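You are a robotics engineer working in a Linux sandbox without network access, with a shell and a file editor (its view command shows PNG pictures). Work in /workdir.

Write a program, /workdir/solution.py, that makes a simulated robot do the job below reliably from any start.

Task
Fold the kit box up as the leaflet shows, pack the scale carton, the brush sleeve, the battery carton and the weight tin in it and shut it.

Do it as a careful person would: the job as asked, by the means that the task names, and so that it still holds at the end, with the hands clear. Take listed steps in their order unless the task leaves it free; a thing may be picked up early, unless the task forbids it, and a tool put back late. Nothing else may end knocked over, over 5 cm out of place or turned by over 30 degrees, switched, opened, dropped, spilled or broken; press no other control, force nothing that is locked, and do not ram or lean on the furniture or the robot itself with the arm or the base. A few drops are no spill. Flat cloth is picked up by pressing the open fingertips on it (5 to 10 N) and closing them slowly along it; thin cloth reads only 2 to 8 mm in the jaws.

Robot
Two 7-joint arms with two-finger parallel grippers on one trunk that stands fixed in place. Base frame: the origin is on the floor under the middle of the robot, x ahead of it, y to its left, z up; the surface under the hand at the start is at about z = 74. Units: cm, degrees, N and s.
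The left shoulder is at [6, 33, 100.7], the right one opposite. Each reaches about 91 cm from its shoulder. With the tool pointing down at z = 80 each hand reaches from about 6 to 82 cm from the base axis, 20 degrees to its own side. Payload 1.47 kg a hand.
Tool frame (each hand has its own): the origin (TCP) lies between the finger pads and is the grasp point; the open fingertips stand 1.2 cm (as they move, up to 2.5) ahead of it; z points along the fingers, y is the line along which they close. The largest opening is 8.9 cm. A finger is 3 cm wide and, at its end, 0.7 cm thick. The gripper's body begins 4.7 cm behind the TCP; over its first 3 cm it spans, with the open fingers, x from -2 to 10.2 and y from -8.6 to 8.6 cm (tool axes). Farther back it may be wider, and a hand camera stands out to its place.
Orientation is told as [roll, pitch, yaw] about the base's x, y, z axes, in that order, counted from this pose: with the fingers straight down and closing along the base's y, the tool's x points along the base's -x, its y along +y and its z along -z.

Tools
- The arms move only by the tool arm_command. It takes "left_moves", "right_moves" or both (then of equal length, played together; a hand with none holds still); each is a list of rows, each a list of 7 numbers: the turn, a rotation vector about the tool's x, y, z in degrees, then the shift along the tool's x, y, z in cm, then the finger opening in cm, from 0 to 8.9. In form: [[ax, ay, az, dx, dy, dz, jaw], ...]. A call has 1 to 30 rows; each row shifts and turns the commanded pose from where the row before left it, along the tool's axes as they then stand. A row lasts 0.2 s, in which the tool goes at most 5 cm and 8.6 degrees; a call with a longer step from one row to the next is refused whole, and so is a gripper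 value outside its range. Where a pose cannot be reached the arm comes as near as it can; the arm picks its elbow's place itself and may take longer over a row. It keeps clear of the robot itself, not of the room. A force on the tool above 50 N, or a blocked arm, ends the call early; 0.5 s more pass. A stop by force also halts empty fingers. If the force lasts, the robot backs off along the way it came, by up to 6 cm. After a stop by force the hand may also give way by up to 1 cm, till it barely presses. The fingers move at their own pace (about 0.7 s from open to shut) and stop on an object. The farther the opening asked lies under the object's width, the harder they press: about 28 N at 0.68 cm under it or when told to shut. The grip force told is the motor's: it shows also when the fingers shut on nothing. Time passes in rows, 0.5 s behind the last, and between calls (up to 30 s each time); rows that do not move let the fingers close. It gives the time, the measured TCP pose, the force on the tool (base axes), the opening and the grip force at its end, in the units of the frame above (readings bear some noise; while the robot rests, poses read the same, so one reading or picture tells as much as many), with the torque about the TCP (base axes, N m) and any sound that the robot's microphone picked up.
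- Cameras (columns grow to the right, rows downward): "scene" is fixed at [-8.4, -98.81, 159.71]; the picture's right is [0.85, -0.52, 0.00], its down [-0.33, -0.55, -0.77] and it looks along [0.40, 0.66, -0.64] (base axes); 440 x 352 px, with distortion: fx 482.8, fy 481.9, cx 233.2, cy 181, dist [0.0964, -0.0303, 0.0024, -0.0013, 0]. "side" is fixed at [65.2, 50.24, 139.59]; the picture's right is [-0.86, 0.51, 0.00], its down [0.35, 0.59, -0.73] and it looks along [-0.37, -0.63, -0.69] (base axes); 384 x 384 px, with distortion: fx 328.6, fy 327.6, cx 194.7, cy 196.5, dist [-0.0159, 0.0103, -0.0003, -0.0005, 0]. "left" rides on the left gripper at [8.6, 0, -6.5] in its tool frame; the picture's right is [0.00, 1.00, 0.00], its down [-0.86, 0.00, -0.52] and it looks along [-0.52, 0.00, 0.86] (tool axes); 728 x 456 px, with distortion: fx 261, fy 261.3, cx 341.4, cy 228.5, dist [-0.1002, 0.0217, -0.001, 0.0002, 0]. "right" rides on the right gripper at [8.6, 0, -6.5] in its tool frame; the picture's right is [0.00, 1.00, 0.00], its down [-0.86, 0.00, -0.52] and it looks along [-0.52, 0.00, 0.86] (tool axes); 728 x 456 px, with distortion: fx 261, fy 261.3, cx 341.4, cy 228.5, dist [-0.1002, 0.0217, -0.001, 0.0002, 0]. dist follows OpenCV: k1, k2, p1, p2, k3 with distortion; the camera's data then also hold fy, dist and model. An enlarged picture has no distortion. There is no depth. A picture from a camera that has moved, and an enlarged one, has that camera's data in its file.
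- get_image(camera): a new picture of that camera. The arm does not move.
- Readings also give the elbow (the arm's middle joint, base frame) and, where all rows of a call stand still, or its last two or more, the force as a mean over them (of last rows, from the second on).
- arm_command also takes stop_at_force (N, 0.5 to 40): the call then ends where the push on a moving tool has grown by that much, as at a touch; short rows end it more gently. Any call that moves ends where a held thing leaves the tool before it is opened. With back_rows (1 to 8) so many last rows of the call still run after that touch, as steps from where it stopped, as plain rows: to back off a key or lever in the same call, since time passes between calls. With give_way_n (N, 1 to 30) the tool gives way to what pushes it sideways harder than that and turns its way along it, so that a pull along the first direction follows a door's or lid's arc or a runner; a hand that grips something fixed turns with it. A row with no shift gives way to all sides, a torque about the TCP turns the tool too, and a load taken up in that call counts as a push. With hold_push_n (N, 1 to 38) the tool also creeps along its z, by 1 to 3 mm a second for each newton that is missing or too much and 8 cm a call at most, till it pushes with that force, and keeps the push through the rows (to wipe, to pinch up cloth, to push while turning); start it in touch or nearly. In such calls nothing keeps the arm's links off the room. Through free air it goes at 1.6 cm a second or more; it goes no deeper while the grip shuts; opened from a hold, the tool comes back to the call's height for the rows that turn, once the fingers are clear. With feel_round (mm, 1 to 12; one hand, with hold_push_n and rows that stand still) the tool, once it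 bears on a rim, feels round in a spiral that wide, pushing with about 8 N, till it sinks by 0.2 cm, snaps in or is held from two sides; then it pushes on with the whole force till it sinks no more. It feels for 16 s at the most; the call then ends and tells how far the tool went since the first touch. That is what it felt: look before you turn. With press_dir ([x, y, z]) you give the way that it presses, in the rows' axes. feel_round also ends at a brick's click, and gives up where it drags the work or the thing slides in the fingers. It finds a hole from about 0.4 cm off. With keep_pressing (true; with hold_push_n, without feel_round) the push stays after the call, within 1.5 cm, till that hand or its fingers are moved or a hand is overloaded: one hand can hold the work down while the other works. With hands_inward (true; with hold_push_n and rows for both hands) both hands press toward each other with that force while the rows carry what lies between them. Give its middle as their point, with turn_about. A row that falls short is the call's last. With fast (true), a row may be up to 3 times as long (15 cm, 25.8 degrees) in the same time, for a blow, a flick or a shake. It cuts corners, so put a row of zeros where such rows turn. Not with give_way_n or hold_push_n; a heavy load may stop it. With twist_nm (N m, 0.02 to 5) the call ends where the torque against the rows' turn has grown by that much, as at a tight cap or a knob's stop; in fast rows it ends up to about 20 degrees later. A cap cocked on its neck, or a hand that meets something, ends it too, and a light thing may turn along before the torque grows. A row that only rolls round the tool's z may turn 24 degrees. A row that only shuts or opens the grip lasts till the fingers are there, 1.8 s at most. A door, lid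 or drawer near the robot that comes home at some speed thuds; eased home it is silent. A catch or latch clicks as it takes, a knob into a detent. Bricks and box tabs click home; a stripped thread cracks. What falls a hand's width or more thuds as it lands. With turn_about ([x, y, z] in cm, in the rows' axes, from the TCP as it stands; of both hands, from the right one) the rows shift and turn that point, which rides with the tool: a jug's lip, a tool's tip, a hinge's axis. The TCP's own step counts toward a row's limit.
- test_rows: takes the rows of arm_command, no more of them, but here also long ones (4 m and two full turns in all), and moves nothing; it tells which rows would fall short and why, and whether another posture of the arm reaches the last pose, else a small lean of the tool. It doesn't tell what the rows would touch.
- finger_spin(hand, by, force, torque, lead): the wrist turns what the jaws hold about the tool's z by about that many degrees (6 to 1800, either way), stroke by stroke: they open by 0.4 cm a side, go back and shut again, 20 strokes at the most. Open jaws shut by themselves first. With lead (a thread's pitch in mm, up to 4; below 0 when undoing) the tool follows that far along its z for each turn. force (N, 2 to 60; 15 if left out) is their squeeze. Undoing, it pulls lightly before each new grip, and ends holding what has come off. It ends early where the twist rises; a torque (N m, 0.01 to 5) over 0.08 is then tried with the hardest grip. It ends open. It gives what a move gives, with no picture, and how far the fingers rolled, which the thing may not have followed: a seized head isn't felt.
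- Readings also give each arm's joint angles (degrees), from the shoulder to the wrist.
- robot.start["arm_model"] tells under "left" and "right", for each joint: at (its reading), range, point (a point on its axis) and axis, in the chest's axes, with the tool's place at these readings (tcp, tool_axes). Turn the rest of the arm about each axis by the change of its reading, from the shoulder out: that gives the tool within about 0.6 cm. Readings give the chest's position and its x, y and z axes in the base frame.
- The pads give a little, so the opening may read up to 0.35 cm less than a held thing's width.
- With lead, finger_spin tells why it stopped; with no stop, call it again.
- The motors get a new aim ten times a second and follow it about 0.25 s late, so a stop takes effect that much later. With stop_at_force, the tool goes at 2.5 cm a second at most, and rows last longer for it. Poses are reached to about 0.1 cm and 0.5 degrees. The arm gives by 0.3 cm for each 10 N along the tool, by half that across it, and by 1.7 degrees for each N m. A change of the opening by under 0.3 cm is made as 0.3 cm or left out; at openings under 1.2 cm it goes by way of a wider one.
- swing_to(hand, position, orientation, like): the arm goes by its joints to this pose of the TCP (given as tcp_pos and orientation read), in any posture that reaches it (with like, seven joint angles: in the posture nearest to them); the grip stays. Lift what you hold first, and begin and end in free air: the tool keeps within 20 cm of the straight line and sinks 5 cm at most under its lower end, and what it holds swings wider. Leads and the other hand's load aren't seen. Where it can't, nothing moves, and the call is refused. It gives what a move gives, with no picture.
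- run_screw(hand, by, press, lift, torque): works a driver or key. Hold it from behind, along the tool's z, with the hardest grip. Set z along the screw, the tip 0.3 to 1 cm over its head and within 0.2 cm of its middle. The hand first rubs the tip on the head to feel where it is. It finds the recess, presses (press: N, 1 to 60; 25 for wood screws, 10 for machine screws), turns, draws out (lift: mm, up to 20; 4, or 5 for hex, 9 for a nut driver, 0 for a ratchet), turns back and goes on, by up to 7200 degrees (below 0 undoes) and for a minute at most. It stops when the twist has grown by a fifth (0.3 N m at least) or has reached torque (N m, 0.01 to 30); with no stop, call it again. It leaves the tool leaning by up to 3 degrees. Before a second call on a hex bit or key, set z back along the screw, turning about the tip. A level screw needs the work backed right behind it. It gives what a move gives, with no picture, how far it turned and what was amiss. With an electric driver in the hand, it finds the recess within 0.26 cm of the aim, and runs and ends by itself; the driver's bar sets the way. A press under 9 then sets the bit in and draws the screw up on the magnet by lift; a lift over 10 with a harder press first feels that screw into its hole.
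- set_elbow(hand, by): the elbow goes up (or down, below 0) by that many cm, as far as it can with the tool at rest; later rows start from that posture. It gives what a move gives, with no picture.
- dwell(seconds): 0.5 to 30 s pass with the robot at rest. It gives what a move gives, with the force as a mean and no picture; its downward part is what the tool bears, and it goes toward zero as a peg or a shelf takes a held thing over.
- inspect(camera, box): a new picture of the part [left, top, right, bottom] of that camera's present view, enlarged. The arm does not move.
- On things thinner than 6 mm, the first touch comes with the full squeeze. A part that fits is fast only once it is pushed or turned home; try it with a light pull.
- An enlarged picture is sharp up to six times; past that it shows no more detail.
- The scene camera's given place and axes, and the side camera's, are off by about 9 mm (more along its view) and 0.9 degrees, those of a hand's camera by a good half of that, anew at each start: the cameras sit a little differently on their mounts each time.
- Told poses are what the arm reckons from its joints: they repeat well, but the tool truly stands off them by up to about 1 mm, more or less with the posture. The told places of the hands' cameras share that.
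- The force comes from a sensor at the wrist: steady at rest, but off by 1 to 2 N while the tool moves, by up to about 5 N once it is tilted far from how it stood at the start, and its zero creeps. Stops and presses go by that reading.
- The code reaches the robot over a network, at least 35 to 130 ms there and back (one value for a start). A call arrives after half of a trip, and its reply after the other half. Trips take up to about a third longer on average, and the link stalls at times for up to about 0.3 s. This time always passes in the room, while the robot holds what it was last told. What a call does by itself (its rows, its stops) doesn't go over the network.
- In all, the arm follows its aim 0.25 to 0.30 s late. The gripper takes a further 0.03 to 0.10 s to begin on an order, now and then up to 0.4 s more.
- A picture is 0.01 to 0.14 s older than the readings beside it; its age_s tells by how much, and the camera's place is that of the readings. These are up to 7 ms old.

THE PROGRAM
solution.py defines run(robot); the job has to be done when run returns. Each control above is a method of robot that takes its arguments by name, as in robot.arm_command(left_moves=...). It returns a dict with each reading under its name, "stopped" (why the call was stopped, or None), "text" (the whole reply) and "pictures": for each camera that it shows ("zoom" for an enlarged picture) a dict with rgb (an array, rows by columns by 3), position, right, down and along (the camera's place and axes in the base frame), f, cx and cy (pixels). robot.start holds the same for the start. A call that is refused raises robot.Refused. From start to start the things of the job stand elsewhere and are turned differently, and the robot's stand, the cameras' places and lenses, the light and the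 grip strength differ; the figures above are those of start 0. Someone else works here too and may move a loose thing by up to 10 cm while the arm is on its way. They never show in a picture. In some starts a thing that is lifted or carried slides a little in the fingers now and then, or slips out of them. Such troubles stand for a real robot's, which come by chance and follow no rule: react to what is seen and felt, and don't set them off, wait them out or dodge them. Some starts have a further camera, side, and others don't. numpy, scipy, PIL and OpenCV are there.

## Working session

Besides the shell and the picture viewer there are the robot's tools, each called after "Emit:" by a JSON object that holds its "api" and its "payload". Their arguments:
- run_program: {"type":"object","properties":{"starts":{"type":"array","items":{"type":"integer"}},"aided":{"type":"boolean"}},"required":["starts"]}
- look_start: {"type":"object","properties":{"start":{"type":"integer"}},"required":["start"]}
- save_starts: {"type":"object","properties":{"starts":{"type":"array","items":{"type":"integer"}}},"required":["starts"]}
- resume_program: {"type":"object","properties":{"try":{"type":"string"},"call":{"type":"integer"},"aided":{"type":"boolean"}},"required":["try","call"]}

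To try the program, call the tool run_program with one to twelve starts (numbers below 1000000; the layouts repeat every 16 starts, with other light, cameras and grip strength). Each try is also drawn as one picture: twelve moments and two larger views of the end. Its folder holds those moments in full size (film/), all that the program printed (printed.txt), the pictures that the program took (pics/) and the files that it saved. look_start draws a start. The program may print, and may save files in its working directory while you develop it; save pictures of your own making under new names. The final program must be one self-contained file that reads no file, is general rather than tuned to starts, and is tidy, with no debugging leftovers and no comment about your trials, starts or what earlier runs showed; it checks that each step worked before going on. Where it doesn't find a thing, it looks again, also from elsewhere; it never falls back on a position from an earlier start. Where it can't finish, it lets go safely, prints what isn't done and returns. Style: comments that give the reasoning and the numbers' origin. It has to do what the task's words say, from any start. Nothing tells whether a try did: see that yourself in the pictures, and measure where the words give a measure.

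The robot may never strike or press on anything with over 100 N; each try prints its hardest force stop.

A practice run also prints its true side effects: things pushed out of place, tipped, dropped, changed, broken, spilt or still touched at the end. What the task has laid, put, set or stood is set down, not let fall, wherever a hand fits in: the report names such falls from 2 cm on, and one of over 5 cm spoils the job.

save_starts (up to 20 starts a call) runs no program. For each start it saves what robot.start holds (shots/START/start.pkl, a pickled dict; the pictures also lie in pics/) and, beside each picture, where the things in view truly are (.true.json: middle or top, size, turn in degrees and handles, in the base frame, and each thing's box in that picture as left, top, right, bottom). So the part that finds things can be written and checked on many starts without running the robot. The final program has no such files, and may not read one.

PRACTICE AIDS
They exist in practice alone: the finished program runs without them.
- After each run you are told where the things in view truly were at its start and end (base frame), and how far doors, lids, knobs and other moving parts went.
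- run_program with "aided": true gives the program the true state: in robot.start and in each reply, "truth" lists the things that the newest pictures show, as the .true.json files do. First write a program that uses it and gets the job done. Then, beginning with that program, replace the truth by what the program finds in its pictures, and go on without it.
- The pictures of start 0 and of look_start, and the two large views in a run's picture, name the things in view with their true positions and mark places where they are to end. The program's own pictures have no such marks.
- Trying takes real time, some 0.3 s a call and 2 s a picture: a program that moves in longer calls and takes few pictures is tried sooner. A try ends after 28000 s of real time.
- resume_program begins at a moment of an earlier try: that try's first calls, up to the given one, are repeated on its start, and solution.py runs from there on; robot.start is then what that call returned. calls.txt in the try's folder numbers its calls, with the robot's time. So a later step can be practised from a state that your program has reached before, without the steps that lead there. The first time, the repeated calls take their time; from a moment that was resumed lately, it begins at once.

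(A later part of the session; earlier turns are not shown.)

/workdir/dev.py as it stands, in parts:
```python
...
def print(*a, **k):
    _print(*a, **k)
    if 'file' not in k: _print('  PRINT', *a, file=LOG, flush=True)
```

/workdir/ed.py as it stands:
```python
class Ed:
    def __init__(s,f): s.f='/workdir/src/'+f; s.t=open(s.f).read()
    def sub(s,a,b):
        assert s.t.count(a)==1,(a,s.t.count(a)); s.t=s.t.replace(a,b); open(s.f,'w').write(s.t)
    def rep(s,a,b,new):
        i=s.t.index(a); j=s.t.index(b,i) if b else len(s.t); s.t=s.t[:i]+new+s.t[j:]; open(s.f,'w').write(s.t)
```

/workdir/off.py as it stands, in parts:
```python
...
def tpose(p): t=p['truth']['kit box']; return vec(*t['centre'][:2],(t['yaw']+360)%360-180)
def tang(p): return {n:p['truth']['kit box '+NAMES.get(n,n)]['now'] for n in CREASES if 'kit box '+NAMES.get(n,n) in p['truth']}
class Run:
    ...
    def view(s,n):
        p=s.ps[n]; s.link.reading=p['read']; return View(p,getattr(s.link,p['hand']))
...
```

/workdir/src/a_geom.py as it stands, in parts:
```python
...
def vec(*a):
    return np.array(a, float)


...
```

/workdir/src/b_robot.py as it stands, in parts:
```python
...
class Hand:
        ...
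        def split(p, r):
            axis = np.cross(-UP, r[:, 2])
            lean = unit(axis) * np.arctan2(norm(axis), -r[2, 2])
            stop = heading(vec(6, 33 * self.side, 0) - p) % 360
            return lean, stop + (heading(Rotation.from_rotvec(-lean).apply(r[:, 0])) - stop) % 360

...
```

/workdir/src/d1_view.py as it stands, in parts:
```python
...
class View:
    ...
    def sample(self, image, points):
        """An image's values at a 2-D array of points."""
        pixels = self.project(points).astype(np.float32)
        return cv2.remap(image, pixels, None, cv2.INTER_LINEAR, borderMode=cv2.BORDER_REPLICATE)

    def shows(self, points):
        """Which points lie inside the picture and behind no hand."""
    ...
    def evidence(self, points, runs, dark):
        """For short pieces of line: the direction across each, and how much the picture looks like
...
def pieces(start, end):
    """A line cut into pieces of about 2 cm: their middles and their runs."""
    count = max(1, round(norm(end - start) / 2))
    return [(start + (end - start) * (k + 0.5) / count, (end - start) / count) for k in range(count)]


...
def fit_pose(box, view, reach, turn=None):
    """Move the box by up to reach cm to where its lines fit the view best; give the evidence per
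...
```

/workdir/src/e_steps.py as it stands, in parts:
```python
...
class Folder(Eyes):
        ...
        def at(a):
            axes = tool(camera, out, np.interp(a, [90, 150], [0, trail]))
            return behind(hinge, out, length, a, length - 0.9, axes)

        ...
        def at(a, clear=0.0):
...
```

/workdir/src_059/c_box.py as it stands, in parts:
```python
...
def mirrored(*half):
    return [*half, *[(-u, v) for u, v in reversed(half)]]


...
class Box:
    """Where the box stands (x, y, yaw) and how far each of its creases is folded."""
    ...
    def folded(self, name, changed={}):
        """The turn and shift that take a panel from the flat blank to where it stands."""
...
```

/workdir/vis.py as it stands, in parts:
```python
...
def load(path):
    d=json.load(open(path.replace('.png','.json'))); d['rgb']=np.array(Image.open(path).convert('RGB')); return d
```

```bash
cd /workdir; grep -n "crease_inner\|roll_front\|press_tabs\|draw_tray\|PRINT" runs/060_start19/log.txt | cut -d: -f2- | sed 's/:[0-9]* / /; s/  */ /g' | cut -c1-170 | head -80; echo; grep -n "crease_inner\|roll_front\|press_tabs\|draw_tray\|PRINT" runs/060_start23/log.txt | cut -d: -f2- | sed 's/:[0-9]* / /; s/  */ /g' | cut -c1-170 | grep "=\|HEARD"
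```

```text
 PRINT Trying again the far side does not stay up
 PRINT Trying again the far side does not stay up
362 t727 crease_inner_wall L(0.0 21.6 14.1) F(-0 0 -0) w8.01
363 t728 crease_inner_wall L(-0.0 21.7 14.0) F(-0 0 -0) w8.01
364 t729 crease_inner_wall L(-0.1 17.4 7.8) F(0 -0 -0) w8.01
365 t731 crease_inner_wall L(0.0 14.7 9.1) F(1 2 -1) w1.5 fw=42 wt=12 iw=2
366 t732 crease_inner_wall L(0.0 14.7 9.0) F(0 3 -0) w0.28 fw=50 wt=6 iw=-3
367 t738 crease_inner_wall L(-0.0 10.0 5.2) F(9 -6 2) w0.32 fw=8 wt=19 iw=104
368 t747 crease_inner_wall dwell L(-0.1 10.0 5.2) F(6 -4 2) w0.32 R(-0.1 -6.0 2.4) F(-2 1 36) w0.0 iw=105
369 t750 crease_inner_wall L(-0.2 8.5 9.2) F(8 -1 -3) w0.28 fw=45 wt=12 iw=69 bw=2 box=52.7,-14.2,-2/1
370 t754 crease_inner_wall dwell L(-0.2 8.4 9.2) F(6 -0 -3) w0.32 R(-0.1 -6.0 2.5) F(-3 1 36) w0.0 fw=46 iw=68 bw=1
371 t756 crease_inner_wall L(-0.2 11.0 8.6) F(-0 -1 -0) w0.32 fw=32 iw=64 bw=0 box=52.7,-14.2,-2
372 t757 crease_inner_wall L(-0.1 11.0 8.7) F(0 -0 -0) w3.99 fw=22 wt=11 iw=61
373 t758 crease_inner_wall L(-0.1 9.1 14.4) F(0 0 -0) w3.99
377 t763 roll_front_wall L(4.6 13.9 15.7) F(-0 0 -0) w8.89
378 t764 roll_front_wall L(4.5 13.8 15.5) F(-0 0 -0) w8.89
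379 t766 roll_front_wall L(4.1 11.1 5.8) F(2 19 6) w8.99 fw=10 wt=19 iw=91 box=52.8,-14.5,-3
380 t770 roll_front_wall L(3.9 5.7 7.9) F(6 3 9) w8.5 fw=83 wt=16 iw=70 nside=83 nfe=88 ffe=88 box=52.9,-14.7,-4
381 t775 roll_front_wall L(3.5 6.3 7.2) F(-3 -2 14) w4.03 fw=89 wt=14 iw=91 nfe=90 fside=82 ffe=97
382 t778 roll_front_wall L(3.5 6.0 6.6) F(-1 -9 14) w2.69 wt=26 iw=111 nside=84 nfe=89 fside=84 ffe=89
383 t779 roll_front_wall L(3.5 6.0 6.5) F(1 -14 14) w2.69 wt=28 iw=112 nside=85 fside=85
384 t785 roll_front_wall dwell L(3.5 6.1 6.5) F(1 -13 14) w2.69 R(0.0 -6.4 2.4) F(-1 -3 35) w0.0 iw=113 nside=86 fside=86 box=52.9,-14.6,-4
385 t790 roll_front_wall dwell L(3.5 6.1 6.5) F(0 -12 15) w2.69 R(0.0 -6.4 2.4) F(-1 -3 35) w0.0 iw=114 box=52.9,-14.6,-3
386 t796 roll_front_wall dwell L(3.5 6.2 6.5) F(-0 -11 15) w2.69 R(0.0 -6.4 2.4) F(-1 -2 35) w0.0 fw=88 nside=87 fside=87
387 t802 roll_front_wall dwell L(3.5 6.2 6.5) F(-1 -11 15) w2.69 R(0.1 -6.3 2.4) F(-1 -2 34) w0.0
388 t807 roll_front_wall dwell L(3.5 6.2 6.5) F(-1 -10 16) w2.69 R(0.1 -6.3 2.4) F(-1 -2 35) w0.0 nside=88 fside=88
389 t813 roll_front_wall dwell L(3.5 6.3 6.5) F(-1 -9 16) w2.69 R(0.1 -6.3 2.4) F(-0 -2 35) w0.0 iw=115
390 t818 roll_front_wall dwell L(3.5 6.3 6.5) F(-1 -9 16) w2.69 R(0.1 -6.3 2.4) F(-0 -2 34) w0.0 box=52.9,-14.5,-3
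391 t824 roll_front_wall dwell L(3.5 6.3 6.5) F(-1 -9 16) w2.69 R(0.1 -6.3 2.4) F(-0 -2 35) w0.0 fw=87 nside=89 fside=89
392 t829 roll_front_wall dwell L(3.5 6.4 6.5) F(-2 -8 16) w2.69 R(0.1 -6.3 2.4) F(-0 -2 34) w0.0
393 t835 roll_front_wall dwell L(3.5 6.4 6.5) F(-2 -8 16) w2.69 R(0.1 -6.3 2.4) F(-0 -2 34) w0.0
394 t840 roll_front_wall dwell L(3.5 6.4 6.5) F(-2 -8 16) w2.69 R(0.1 -6.3 2.4) F(-0 -1 34) w0.0
395 t846 roll_front_wall dwell L(3.5 6.4 6.5) F(-2 -8 16) w2.69 R(0.1 -6.3 2.4) F(0 -1 34) w0.0
396 t848 roll_front_wall L(3.5 6.3 6.9) F(-1 1 4) w6.19 fw=72 wt=20 iw=96 nside=88 nfe=88 fside=87 ffe=88
 PRINT Trying again the inner wall does not come down
402 t859 roll_front_wall L(4.5 13.8 15.5) F(0 0 -1) w8.89
403 t860 roll_front_wall L(4.5 13.8 15.7) F(0 -0 -0) w8.89
404 t861 roll_front_wall L(3.2 9.5 5.7) F(0 0 0) w8.89
405 t865 roll_front_wall L(3.3 5.7 7.2) F(1 3 -1) w8.89 fw=87 nside=85 nfe=89 fside=82 ffe=89
406 t870 roll_front_wall L(3.4 6.8 6.2) F(-0 -0 2) w3.85 fw=88 wt=19 iw=102 nside=84 fside=83 box=53.1,-14.9,-5 STOP row 19 (left hand): the held thing left the tool
407 t871 roll_front_wall L(3.4 6.8 6.1) F(-1 -0 2) w3.88 wt=20
408 t874 roll_front_wall L(3.5 6.6 5.8) F(2 -7 7) w2.27 fw=90 wt=33 iw=117 nside=86 nfe=90 fside=86 ffe=90 box=53.1,-14.8,-5
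409 t876 roll_front_wall L(3.4 7.0 5.4) F(0 -5 4) w1.29 wt=48 iw=123 nside=87 fside=87 box=53.1,-14.7,-5
413 t884 press_tabs_home R(-9.0 -6.0 18.0) F(-0 1 1) w0.0 wt=57 iw=120
414 t885 press_tabs_home R(-9.0 -6.0 18.0) F(-0 1 1) w0.0
415 t889 press_tabs_home R(-6.4 7.0 8.6) F(-0 1 0) w0.0
416 t890 press_tabs_home R(-6.4 7.1 8.0) F(-3 -1 10) w0.0 wt=58
417 t892 press_tabs_home R(-6.3 7.1 7.9) F(-6 -1 19) w0.0 wt=62 iw=118 bw=-1 box=53.6,-14.5,-3
418 t894 press_tabs_home R(-6.3 7.1 7.7) F(-7 -2 23) w0.0 wt=80 iw=100 bw=0 nside=89 fside=89 HEARD click, click
419 t894 press_tabs_home R(-6.4 7.1 8.8) F(-0 1 0) w0.0 box=53.4,-14.7,-3
420 t896 press_tabs_home R(-10.4 7.1 12.8) F(-0 1 0) w0.0 box=53.5,-14.7,-3
421 t899 press_tabs_home R(-7.9 -29.8 22.1) F(-0 1 0) w0.0
422 t901 press_tabs_home R(-8.0 -30.1 22.0) F(-0 1 0) w0.0
423 t902 draw_tray L(3.6 7.4 5.1) F(0 -0 -0) w0.94
424 t905 draw_tray L(3.0 17.4 5.2) F(0 -0 -0) w0.94 box=53.4,-4.7,-3
425 t906 draw_tray L(3.5 7.4 5.0) F(0 -0 -0) w3.95 wt=78 iw=101 box=53.5,-4.6,-3
426 t907 draw_tray L(3.6 7.3 14.1) F(1 -0 0) w3.95
 PRINT The box is folded, packed and shut.

243 t491 crease_inner_wall L(0.0 14.6 9.0) F(1 0 -1) w1.48 fw=43 wt=7 iw=8
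244 t492 crease_inner_wall L(-0.1 14.7 9.0) F(1 2 -1) w0.27 fw=51 wt=2 iw=1 nside=83
245 t498 crease_inner_wall L(-0.0 9.9 5.0) F(-0 -2 2) w0.27 fw=9 wt=16 iw=110
246 t507 crease_inner_wall dwell L(-0.0 9.9 5.0) F(-1 -1 2) w0.27 R(-0.0 -6.1 2.3) F(-1 -0 34) w0.0 wt=15 iw=111
247 t510 crease_inner_wall L(-0.1 7.8 9.1) F(-0 1 0) w0.27 fw=54 wt=9 iw=68
249 t515 crease_inner_wall L(-0.1 10.8 8.6) F(-1 0 -0) w0.27 fw=35 wt=8 iw=67
250 t516 crease_inner_wall L(-0.0 10.8 8.5) F(0 -1 -0) w4.02 fw=26 iw=65
257 t526 roll_front_wall L(3.4 9.6 5.6) F(0 -0 -1) w8.89 wt=7
258 t530 roll_front_wall L(3.4 5.8 7.2) F(0 4 -0) w8.89 fw=81 nside=82 nfe=88 fside=82 ffe=88
259 t535 roll_front_wall L(3.5 6.7 6.4) F(-1 -2 4) w3.94 fw=87 wt=11 iw=106 nside=83 nfe=89 fside=83 ffe=89 box=45.9,-17,-1
260 t537 roll_front_wall L(3.5 6.5 5.8) F(1 -8 4) w2.22 fw=90 wt=27 iw=123 nside=86 nfe=90 fside=86 ffe=90
261 t539 roll_front_wall L(3.5 6.8 5.6) F(2 -8 4) w1.56 wt=40 iw=124 nside=87 fside=87 box=45.9,-16.9,-1
262 t545 roll_front_wall dwell L(3.5 7.1 5.3) F(1 -4 3) w1.05 R(-0.0 -6.4 2.3) F(-0 -2 33) w0.0 wt=56 iw=121 nside=88 fside=88
266 t553 press_tabs_home R(-9.0 -6.0 18.0) F(-0 1 1) w0.0 wt=58
267 t554 press_tabs_home R(-9.0 -6.0 18.0) F(-0 0 0) w0.0 box=45.9,-16.7,0
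269 t558 press_tabs_home R(-6.5 7.2 8.0) F(-3 -2 11) w0.0 wt=59 iw=119 bw=-1
270 t560 press_tabs_home R(-6.4 7.2 8.0) F(-5 -3 19) w0.0 wt=64 iw=116 box=45.9,-16.7,0/1
271 t561 press_tabs_home R(-6.4 7.3 7.8) F(-7 -4 25) w0.0 wt=80 iw=100 nside=89 fside=89 HEARD click, click
272 t562 press_tabs_home R(-6.4 7.2 9.0) F(-0 0 0) w0.0 bw=0 box=45.9,-16.6,0
273 t563 press_tabs_home R(-10.4 7.2 13.1) F(-0 1 0) w0.0 box=46,-16.6,0
277 t573 draw_tray L(3.6 16.9 5.1) F(0 -1 -1) w0.97 box=46,-7.1,0
278 t574 draw_tray L(3.6 7.4 5.1) F(0 -1 -1) w3.98 wt=79
```

```bash
cd /workdir; ls runs/060_start23/p05[789]*.pkl runs/060_start19/p07[234]*.pkl; cat off.py t15.py; python3 - <<'E'
import pickle,glob,numpy as np
from PIL import Image
ims=[]
for d in ('060_start19','060_start23'):
    fs=sorted(glob.glob(f'runs/{d}/p*.pkl'))[-2:]
    ims.append(np.hstack([pickle.load(open(f,'rb'))['rgb'] for f in fs]))
    p=pickle.load(open(fs[-1],'rb'))
    print({k:(v.get('now')) for k,v in p['truth'].items() if 'now' in v})
print(p['truth']['kit box lid'], p['truth']['kit box'])
Image.fromarray(np.vstack(ims)).save('v/m.png')
E
```

```text
runs/060_start19/p0732.pkl
runs/060_start19/p0735.pkl
runs/060_start23/p0585.pkl
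runs/060_start23/p0588.pkl
# offline harness
import pickle,glob,sys,time,types
src=''.join(open(f).read() for f in sorted(glob.glob('/workdir/src/*.py')))
exec(compile(src,'src','exec'))
from PIL import Image
np.set_printoptions(precision=2,suppress=True,linewidth=200)
NAMES = {'near side': 'right side', 'far side': 'left side', 'near wing': 'right lid wing', 'far wing': 'left lid wing', 'flap': 'lid flap',
         'near front ear': 'right front ear', 'far front ear': 'left front ear', 'near back ear': 'right back ear', 'far back ear': 'left back ear'}
def tpose(p): t=p['truth']['kit box']; return vec(*t['centre'][:2],(t['yaw']+360)%360-180)
def tang(p): return {n:p['truth']['kit box '+NAMES.get(n,n)]['now'] for n in CREASES if 'kit box '+NAMES.get(n,n) in p['truth']}
class Run:
    def __init__(s,name):
        s.d=sorted(glob.glob(f'/workdir/runs/{name}*'))[-1]; s.ps={int(f[-8:-4]):pickle.load(open(f,'rb')) for f in sorted(glob.glob(s.d+'/p*.pkl'))}
        s.link=Link(types.SimpleNamespace(start=next(iter(s.ps.values()))['read']))
    def view(s,n):
        p=s.ps[n]; s.link.reading=p['read']; return View(p,getattr(s.link,p['hand']))
    def calib(s):
        ns=[n for n,p in s.ps.items() if p['tag']=='survey'][:6]
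        if not ns:
            for p in s.ps.values(): getattr(s.link,p['hand']).mount=p['mount']
            return
        vs=[s.view(n) for n in ns]; sc,pose=search_blank(vs[1]); b=Box(pose); calibrate(b,vs,(s.link.left,s.link.right)); s.survey=vs; s.box=b
        return round(float(sc),2),b.pose-tpose(s.ps[ns[0]])
def draw(box,w):
    im=cv2.resize(w.rgb,None,fx=2,fy=2,interpolation=cv2.INTER_CUBIC); P,T,D=box_lines(box,w)
    for p,t,d in zip(P,T,D):
        a,b=[tuple(np.rint((w.project(p+k*t)*2+0.5)*16).astype(int).tolist()) for k in(-.3,.3)]; cv2.line(im,a,b,(0,0,255) if d else (0,255,0),1,cv2.LINE_AA,4)
    return im
from off import *
ims=[]
for a in sys.argv[1:]:
    name,n=a.split(':'); n=int(n); r=Run(name); p=r.ps[n]; getattr(r.link,p['hand']).mount=p['mount']; w=r.view(n)
    b=Box(tpose(p)); b.angles.update(p['state'][1]); fit_pose(b,w,1)
    im=draw(b,w); c=np.rint(w.project(b.at(*([0,0,3] if n>0 else 0)))*2).astype(int); x0=int(np.clip(c[0]-364,0,728)); y0=int(np.clip(c[1]-260,0,456)); ims.append(im[y0:y0+456,x0:x0+728])
W=Image.new('RGB',(728*min(2,len(ims)),456*((len(ims)+1)//2)))
for k,im in enumerate(ims): W.paste(Image.fromarray(im),(k%2*728,k//2*456))
W.save('v/m.png')
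{'kit box back wall': 87.7, 'kit box right back ear': 89.5, 'kit box right side': 89.8, 'kit box lid': 93.6, 'kit box left back ear': 89.5, 'kit box front wall': 89.5, 'kit box left side': 89.8, 'kit box right lid wing': 89.7, 'kit box right front ear': 89.6, 'kit box wall top': 93.6, 'kit box left lid wing': 89.4, 'kit box lid flap': 86.1, 'kit box inner wall': 85.6, 'kit box left front ear': 89.6}
{'kit box right side': 89.8, 'kit box right front ear': 89.6, 'kit box front wall': 89.5, 'kit box right back ear': 89.5, 'kit box back wall': 87.6, 'kit box wall top': 93.3, 'kit box inner wall': 85.9, 'kit box left side': 89.8, 'kit box left front ear': 89.6, 'kit box right lid wing': 90.3, 'kit box lid': 93.1, 'kit box lid flap': 86.7, 'kit box left lid wing': 88.9, 'kit box left back ear': 89.5}
{'name': 'kit box lid', 'centre': [47.0, -4.0, 79.4], 'moves': 'turns', 'axis': [-1.0, 0.01, 0.0], 'pivot': [46.9, -11.1, 79.4], 'now': 93.1, 'shut_open': [90.0, 0.0]} {'name': 'kit box', 'centre': [47.0, -3.2, 74.1], 'size': [19.3, 15.3, 0.3], 'yaw': 179.0, 'tilt': 0, 'foot_top_z': [74.0, 74.3]}
```

View /workdir/v/m.png

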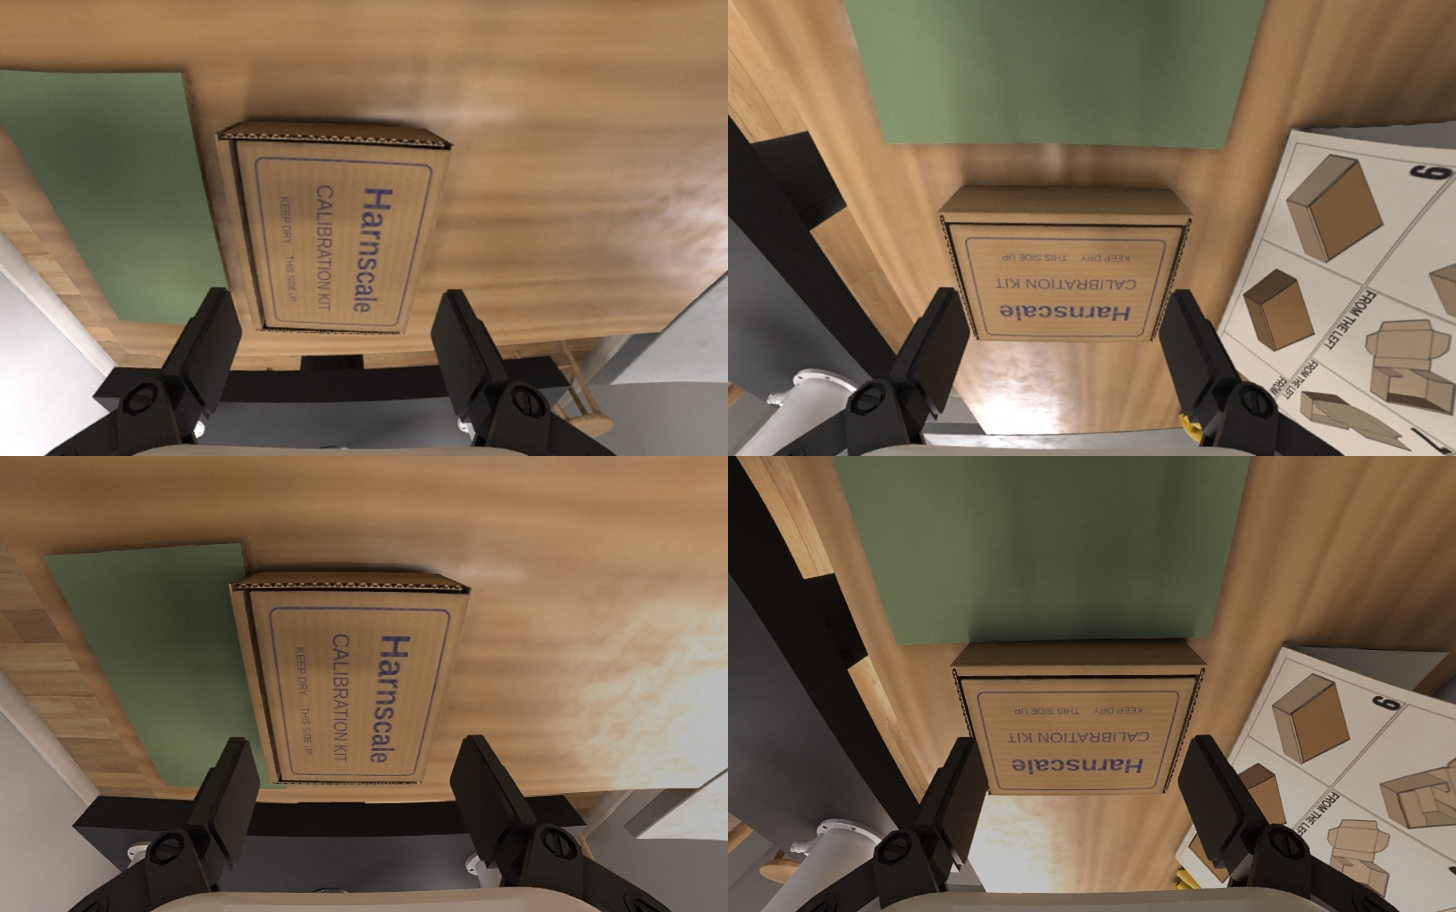

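```bash
cd /workdir; cat > t16.py <<'E'
from off import *
ims=[]
for name,n in (('060_start19',732),('060_start19',735),('060_start23',585),('060_start23',588)):
    r=Run(name); p=r.ps[n]; getattr(r.link,p['hand']).mount=p['mount']; w=r.view(n)
    b=Box(tpose(p)); b.angles.update(p['state'][1]); fit_pose(b,w,1); print(b.pose-tpose(p)); b.angles.update(tang(p))
    turn,shift=b.folded('lid')
    u,v=np.meshgrid(np.arange(-10,10,0.05),np.arange(-28,-12,0.05),indexing='ij')
    P=b.at(np.stack([u,v,0*u],-1)@turn.T+shift); g=w.sample(w.log[...,0].copy(),P)
    pu=g[:,60:260].mean(1); pv=g[60:340].mean(0)
    pu=pu-gaussian_filter1d(pu,6); pv=pv-gaussian_filter1d(pv,6)
    print(u[30+pu[30:70].argmin(),0],u[330+pu[330:370].argmin(),0], v[0,28+pv[28:60].argmin()], v[0,250+pv[250:295].argmin()])
    ims.append(w.sample(w.rgb,P))
Image.fromarray(np.hstack(ims)).save('v/m.png')
E
python3 t16.py
```

```text
[-0.05 -0.18  0.  ]
-8.199999999999974 8.200000000000259 -26.249999999999975 -14.099999999999802
[0.05 0.08 0.  ]
-8.249999999999975 8.150000000000258 -25.94999999999997 -13.799999999999798
[-0.1  -0.1   0.95]
-8.249999999999975 8.200000000000259 -26.199999999999974 -14.049999999999802
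[0.02 0.08 0.1 ]
-8.249999999999975 8.200000000000259 -25.94999999999997 -13.799999999999798
```

```bash
cd /workdir; python3 - <<'E'
from ed import Ed
e=Ed('d1_view.py')
e.t=e.t.rstrip('\n')+'''


def lid_gap(box, view):
    """By how many degrees the lid stands ajar, or 90 if it is wide open. The edges of a shut lid
    are hard to tell from those of the walls, so this goes by the frame that is printed on it."""
    corners = [vec(*corner, 0) for corner in mirrored((8.2, -13.9), (8.2, -26.05))]
    middles, runs = map(np.array, zip(*[piece for a, b in zip(corners, np.roll(corners, 1, 0))
                                        for piece in pieces(a, b)]))
    best = 0.15, 90
    for gap in range(-4, 50):
        turn, shift = box.folded('lid', {'back wall': 88, 'lid': 92 - gap})
        points = box.at(middles @ turn.T + shift)
        _, table = view.evidence(points, runs @ (box.axes @ turn).T, np.full(len(points), True))
        best = max(best, ((table[:, 60] * view.shows(points)).mean(), gap))
    return best[1]


'''
open(e.f,'w').write(e.t)
E
cat > t17.py <<'E'
from off import *
corners = [vec(*corner, 0) for corner in mirrored((8.2, -13.9), (8.2, -26.05))]
middles, runs = map(np.array, zip(*[piece for a, b in zip(corners, np.roll(corners, 1, 0)) for piece in pieces(a, b)]))
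for a in sys.argv[1:]:
    name,n=a.split(':'); n=int(n)
    r=Run(name); p=r.ps[n]; getattr(r.link,p['hand']).mount=p['mount']; w=r.view(n)
    box=Box(tpose(p)); box.angles.update(p['state'][1]); print('%.2f'%fit_pose(box,w,1),end=' '); out=[]
    for gap in range(-4, 50):
        turn, shift = box.folded('lid', {'back wall': 88, 'lid': 92 - gap})
        points = box.at(middles @ turn.T + shift)
        _, table = w.evidence(points, runs @ (box.axes @ turn).T, np.full(len(points), True))
        out.append((table[:, 60] * w.shows(points)).mean())
    out=np.array(out); print(a,out[:10],'max rest %.2f'%out[10:].max(), lid_gap(box,w))
E
ls runs/060_start23/p05[2-6]*.pkl | tr '\n' ' '; python3 t17.py 060_start19:732 060_start19:735 060_start23:585 060_start23:588 060_start23:561 060_start23:548
```

```text
runs/060_start23/p0524.pkl runs/060_start23/p0527.pkl runs/060_start23/p0530.pkl runs/060_start23/p0534.pkl runs/060_start23/p0542.pkl runs/060_start23/p0550.pkl runs/060_start23/p0553.pkl runs/060_start23/p0561.pkl 0.14 060_start19:732 [ 0.16  0.19  0.28  0.37  0.3   0.26  0.17  0.11 -0.02 -0.04] max rest 0.07 -1
0.19 060_start19:735 [0.21 0.3  0.34 0.56 0.51 0.23 0.16 0.12 0.13 0.09] max rest 0.15 -1
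0.15 060_start23:585 [0.19 0.22 0.35 0.46 0.41 0.35 0.29 0.24 0.18 0.09] max rest 0.05 -1
0.19 060_start23:588 [0.12 0.21 0.32 0.46 0.6  0.49 0.24 0.18 0.15 0.14] max rest 0.21 0
0.13 060_start23:561 [0.07 0.07 0.07 0.07 0.06 0.06 0.06 0.05 0.04 0.04] max rest 0.11 90Traceback (most recent call last):
  File "/workdir/t17.py", line 6, in <module>
    r=Run(name); p=r.ps[n]; getattr(r.link,p['hand']).mount=p['mount']; w=r.view(n)
                   ~~~~^^^
KeyError: 548
```

```bash
cd /workdir; for r in 060_start19 060_start23; do grep -B1 "  see " runs/$r/log.txt | grep -v "^--" | awk '/see/{printf "%s:%s(%s)%s ", $2,$3,$5,$6}' ; echo; grep "  thing" runs/$r/log.txt | awk '{printf "%s:%s(%s) ", $2,$4,$6}'; echo; done
```

```text
38:0.34(0.0,-0.1,-0.2) 47:0.29(0.0,-0.1,0.2)JUMP 52:0.31(0.1,-0.1,0.1) 61:0.29(-0.0,-0.0,0.3) 66:0.32(0.0,-0.0,0.2) 75:0.29(0.0,-0.0,0.0) 80:0.31(-0.0,-0.1,0.1) 88:0.32(0.1,-0.0,-0.2) 100:0.29(0.0,-0.0,0.0) 112:0.28(0.1,-0.0,-0.1) 124:0.28(0.0,-0.1,0.1) 127:0.25(-0.1,-0.0,0.4) 139:0.26(-0.0,0.0,0.5) 151:0.25(0.0,0.0,0.6) 163:0.22(0.0,-0.0,0.6) 175:0.22(0.0,-0.0,0.2) 180:0.22(0.0,-0.1,0.4) 192:0.20(0.1,-0.0,0.2) 204:0.20(0.1,-0.1,0.2) 216:0.21(-0.0,-0.1,0.2) 228:0.21(-0.1,-0.1,0.4) 233:0.22(0.0,-0.1,0.1) 245:0.20(-0.0,-0.0,0.1) 257:0.20(-0.0,-0.1,0.1) 269:0.21(-0.1,-0.1,-0.0) 272:0.20(-0.0,-0.1,0.1) 282:0.20(-0.1,-0.0,0.1) 285:0.24(-0.0,-0.1,-0.3) 295:0.24(0.0,-0.1,-0.1) 303:0.22(0.1,-0.0,0.1) 311:0.23(0.0,-0.1,0.3) 321:0.22(-0.0,-0.1,0.2) 324:0.23(-0.0,-0.1,0.2) 334:0.23(0.1,-0.2,0.3) 337:0.22(-0.0,-0.0,0.2) 349:0.21(-0.0,-0.1,-0.0) 361:0.17(0.0,-0.1,0.1) 376:0.18(0.0,-0.1,-0.0) 401:0.14(-0.1,-0.2,0.0) 429:0.22(-0.1,-0.2,0.0) 437:0.26(-0.1,-0.1,0.1) 449:0.23(-0.0,-0.1,-0.2) 461:0.24(0.0,-0.1,-0.0) 473:0.25(0.0,-0.1,-0.1) 476:0.28(0.1,-0.0,-0.1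) 488:0.24(0.0,-0.0,0.3) 500:0.23(-0.0,-0.0,0.5) 512:0.25(0.0,-0.0,-0.0) 515:0.24(0.1,-0.1,0.2) 527:0.25(0.1,-0.1,0.1) 539:0.20(0.1,-0.1,0.1) 551:0.22(0.2,-0.2,-0.0) 559:0.23(0.0,-0.1,-0.0) 567:0.23(0.1,-0.2,-0.1) 588:0.17(-0.0,0.1,-0.4) 596:0.19(0.0,-0.1,0.0) 611:0.17(0.1,0.2,0.0) 619:0.20(0.1,-0.2,-0.0) 622:0.20(0.0,-0.2,-0.0) 637:0.20(0.1,0.2,-0.0) 645:0.20(0.1,-0.1,-0.0) 648:0.20(0.1,-0.2,-0.0) 663:0.24(-0.1,-0.1,-0.4) 671:0.20(0.1,-0.2,-0.1) 674:0.19(0.1,-0.2,0.0) 689:0.24(-0.1,-0.3,-0.4) 697:0.20(0.1,-0.2,-0.4) 700:0.22(0.0,-0.1,-0.3) 708:0.18(-0.0,-0.0,-0.3) 732:0.14(-0.1,-0.2,0.2) 735:0.19(0.0,0.1,-0.1) 
board:err(-0) scale:-0.54(9.3,-10.8) board:err(-0) scale:0.69(-0.1,-0.1) scale:0.64(0.1,-0.0) scale:0.68(0.1,-0.2) scale:0.45(-0.0,-0.0) brush:-0.31(-1.9,-21.5) board:err(-0) brush:0.37(0.1,-0.0) brush:0.55(0.0,-0.0) brush:0.47(0.0,0.1) brush:0.54(0.1,-0.0) battery:0.00(-7.1,-21.9) board:err(-0) battery:0.87(0.0,-0.1) battery:0.14(0.1,-0.1) battery:0.59(-0.1,0.0) battery:0.53(0.0,-0.2) weight:0.04(-14.2,-22.8) board:err(-0) weight:0.91(0.2,-0.2) weight:0.76(0.2,-0.1) weight:0.88(-0.2,0.0) weight:0.98(0.1,-0.1) 
38:0.30(-0.1,-0.2,0.1) 47:0.26(-0.0,-0.1,0.0) 52:0.31(-0.0,-0.1,-0.1) 60:0.30(-0.1,-0.1,-0.2) 72:0.28(-0.1,-0.1,0.1) 84:0.26(-0.0,-0.1,-0.0) 96:0.28(0.0,-0.1,0.2) 99:0.25(-0.1,-0.2,0.5) 111:0.24(-0.1,-0.2,0.7) 123:0.24(-0.1,-0.2,0.6) 135:0.21(-0.1,-0.2,0.5) 147:0.23(-0.1,-0.3,0.4) 150:0.20(-0.1,-0.1,0.4) 160:0.21(-0.1,-0.1,0.2) 163:0.21(-0.1,-0.0,0.2) 173:0.22(-0.1,-0.0,0.2) 181:0.20(-0.1,-0.1,0.7) 189:0.23(0.1,-0.1,0.2) 199:0.24(0.0,-0.0,0.3) 202:0.23(0.0,-0.0,0.3) 212:0.24(-0.0,-0.1,0.4) 215:0.23(-0.1,-0.1,0.3) 227:0.23(-0.1,-0.1,0.4) 239:0.22(-0.1,-0.0,0.4) 254:0.21(0.0,0.1,0.0) 282:0.22(-0.0,-0.1,-0.1) 290:0.24(-0.1,-0.1,-0.3) 302:0.20(-0.1,-0.1,-0.2)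 314:0.21(-0.0,-0.1,-0.1) 326:0.22(-0.1,-0.1,0.3) 329:0.24(-0.1,-0.2,0.3) 341:0.20(-0.2,-0.2,0.3) 353:0.21(-0.3,-0.2,0.5) 365:0.22(-0.2,-0.2,0.1) 368:0.23(-0.2,-0.1,0.1) 380:0.22(-0.2,-0.2,0.1) 392:0.22(-0.2,-0.1,0.1) 404:0.24(-0.2,-0.0,-0.2) 412:0.24(0.0,-0.1,-0.2) 420:0.21(-0.1,-0.1,-0.3) 441:0.14(-0.1,-0.2,-0.1)JUMP 449:0.20(0.0,-0.2,-0.1) 464:0.19(0.1,-0.0,0.7) 472:0.21(-0.0,-0.2,-0.2) 475:0.21(-0.0,-0.2,-0.2) 490:0.23(0.0,0.0,0.3) 498:0.21(0.0,-0.2,0.2) 501:0.21(0.0,-0.2,0.2) 516:0.21(-0.1,-0.2,-0.2) 524:0.21(0.0,-0.2,0.3) 527:0.21(0.1,-0.3,0.3) 542:0.23(-0.2,-0.2,0.3) 550:0.21(-0.0,-0.2,0.1) 553:0.20(-0.0,-0.2,0.4) 561:0.13(-0.1,-0.2,0.1) 585:0.15(-0.1,-0.1,0.6) 588:0.19(-0.0,0.0,-0.1) 
board:err(1) scale:-0.48(-9.5,-5.6) board:err(1) scale:0.64(0.2,-0.1) scale:0.66(0.1,-0.2) scale:0.54(0.0,0.1) scale:0.44(0.0,0.0) brush:-0.23(-2.9,-17.4) board:err(0) brush:0.65(0.1,0.0) brush:0.52(0.1,-0.1) brush:0.50(0.0,-0.1) brush:0.57(0.1,-0.1) battery:0.07(3.8,-20.3) board:err(0) battery:0.32(-0.0,-0.0) battery:0.17(0.1,0.0) battery:0.59(-0.2,0.0) battery:0.39(0.0,-0.0) weight:0.01(9.8,-17.7) board:err(0) weight:0.84(-0.1,-0.1) weight:0.69(0.1,-0.1) weight:0.92(-0.2,0.0) weight:0.98(0.2,-0.1) 
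```

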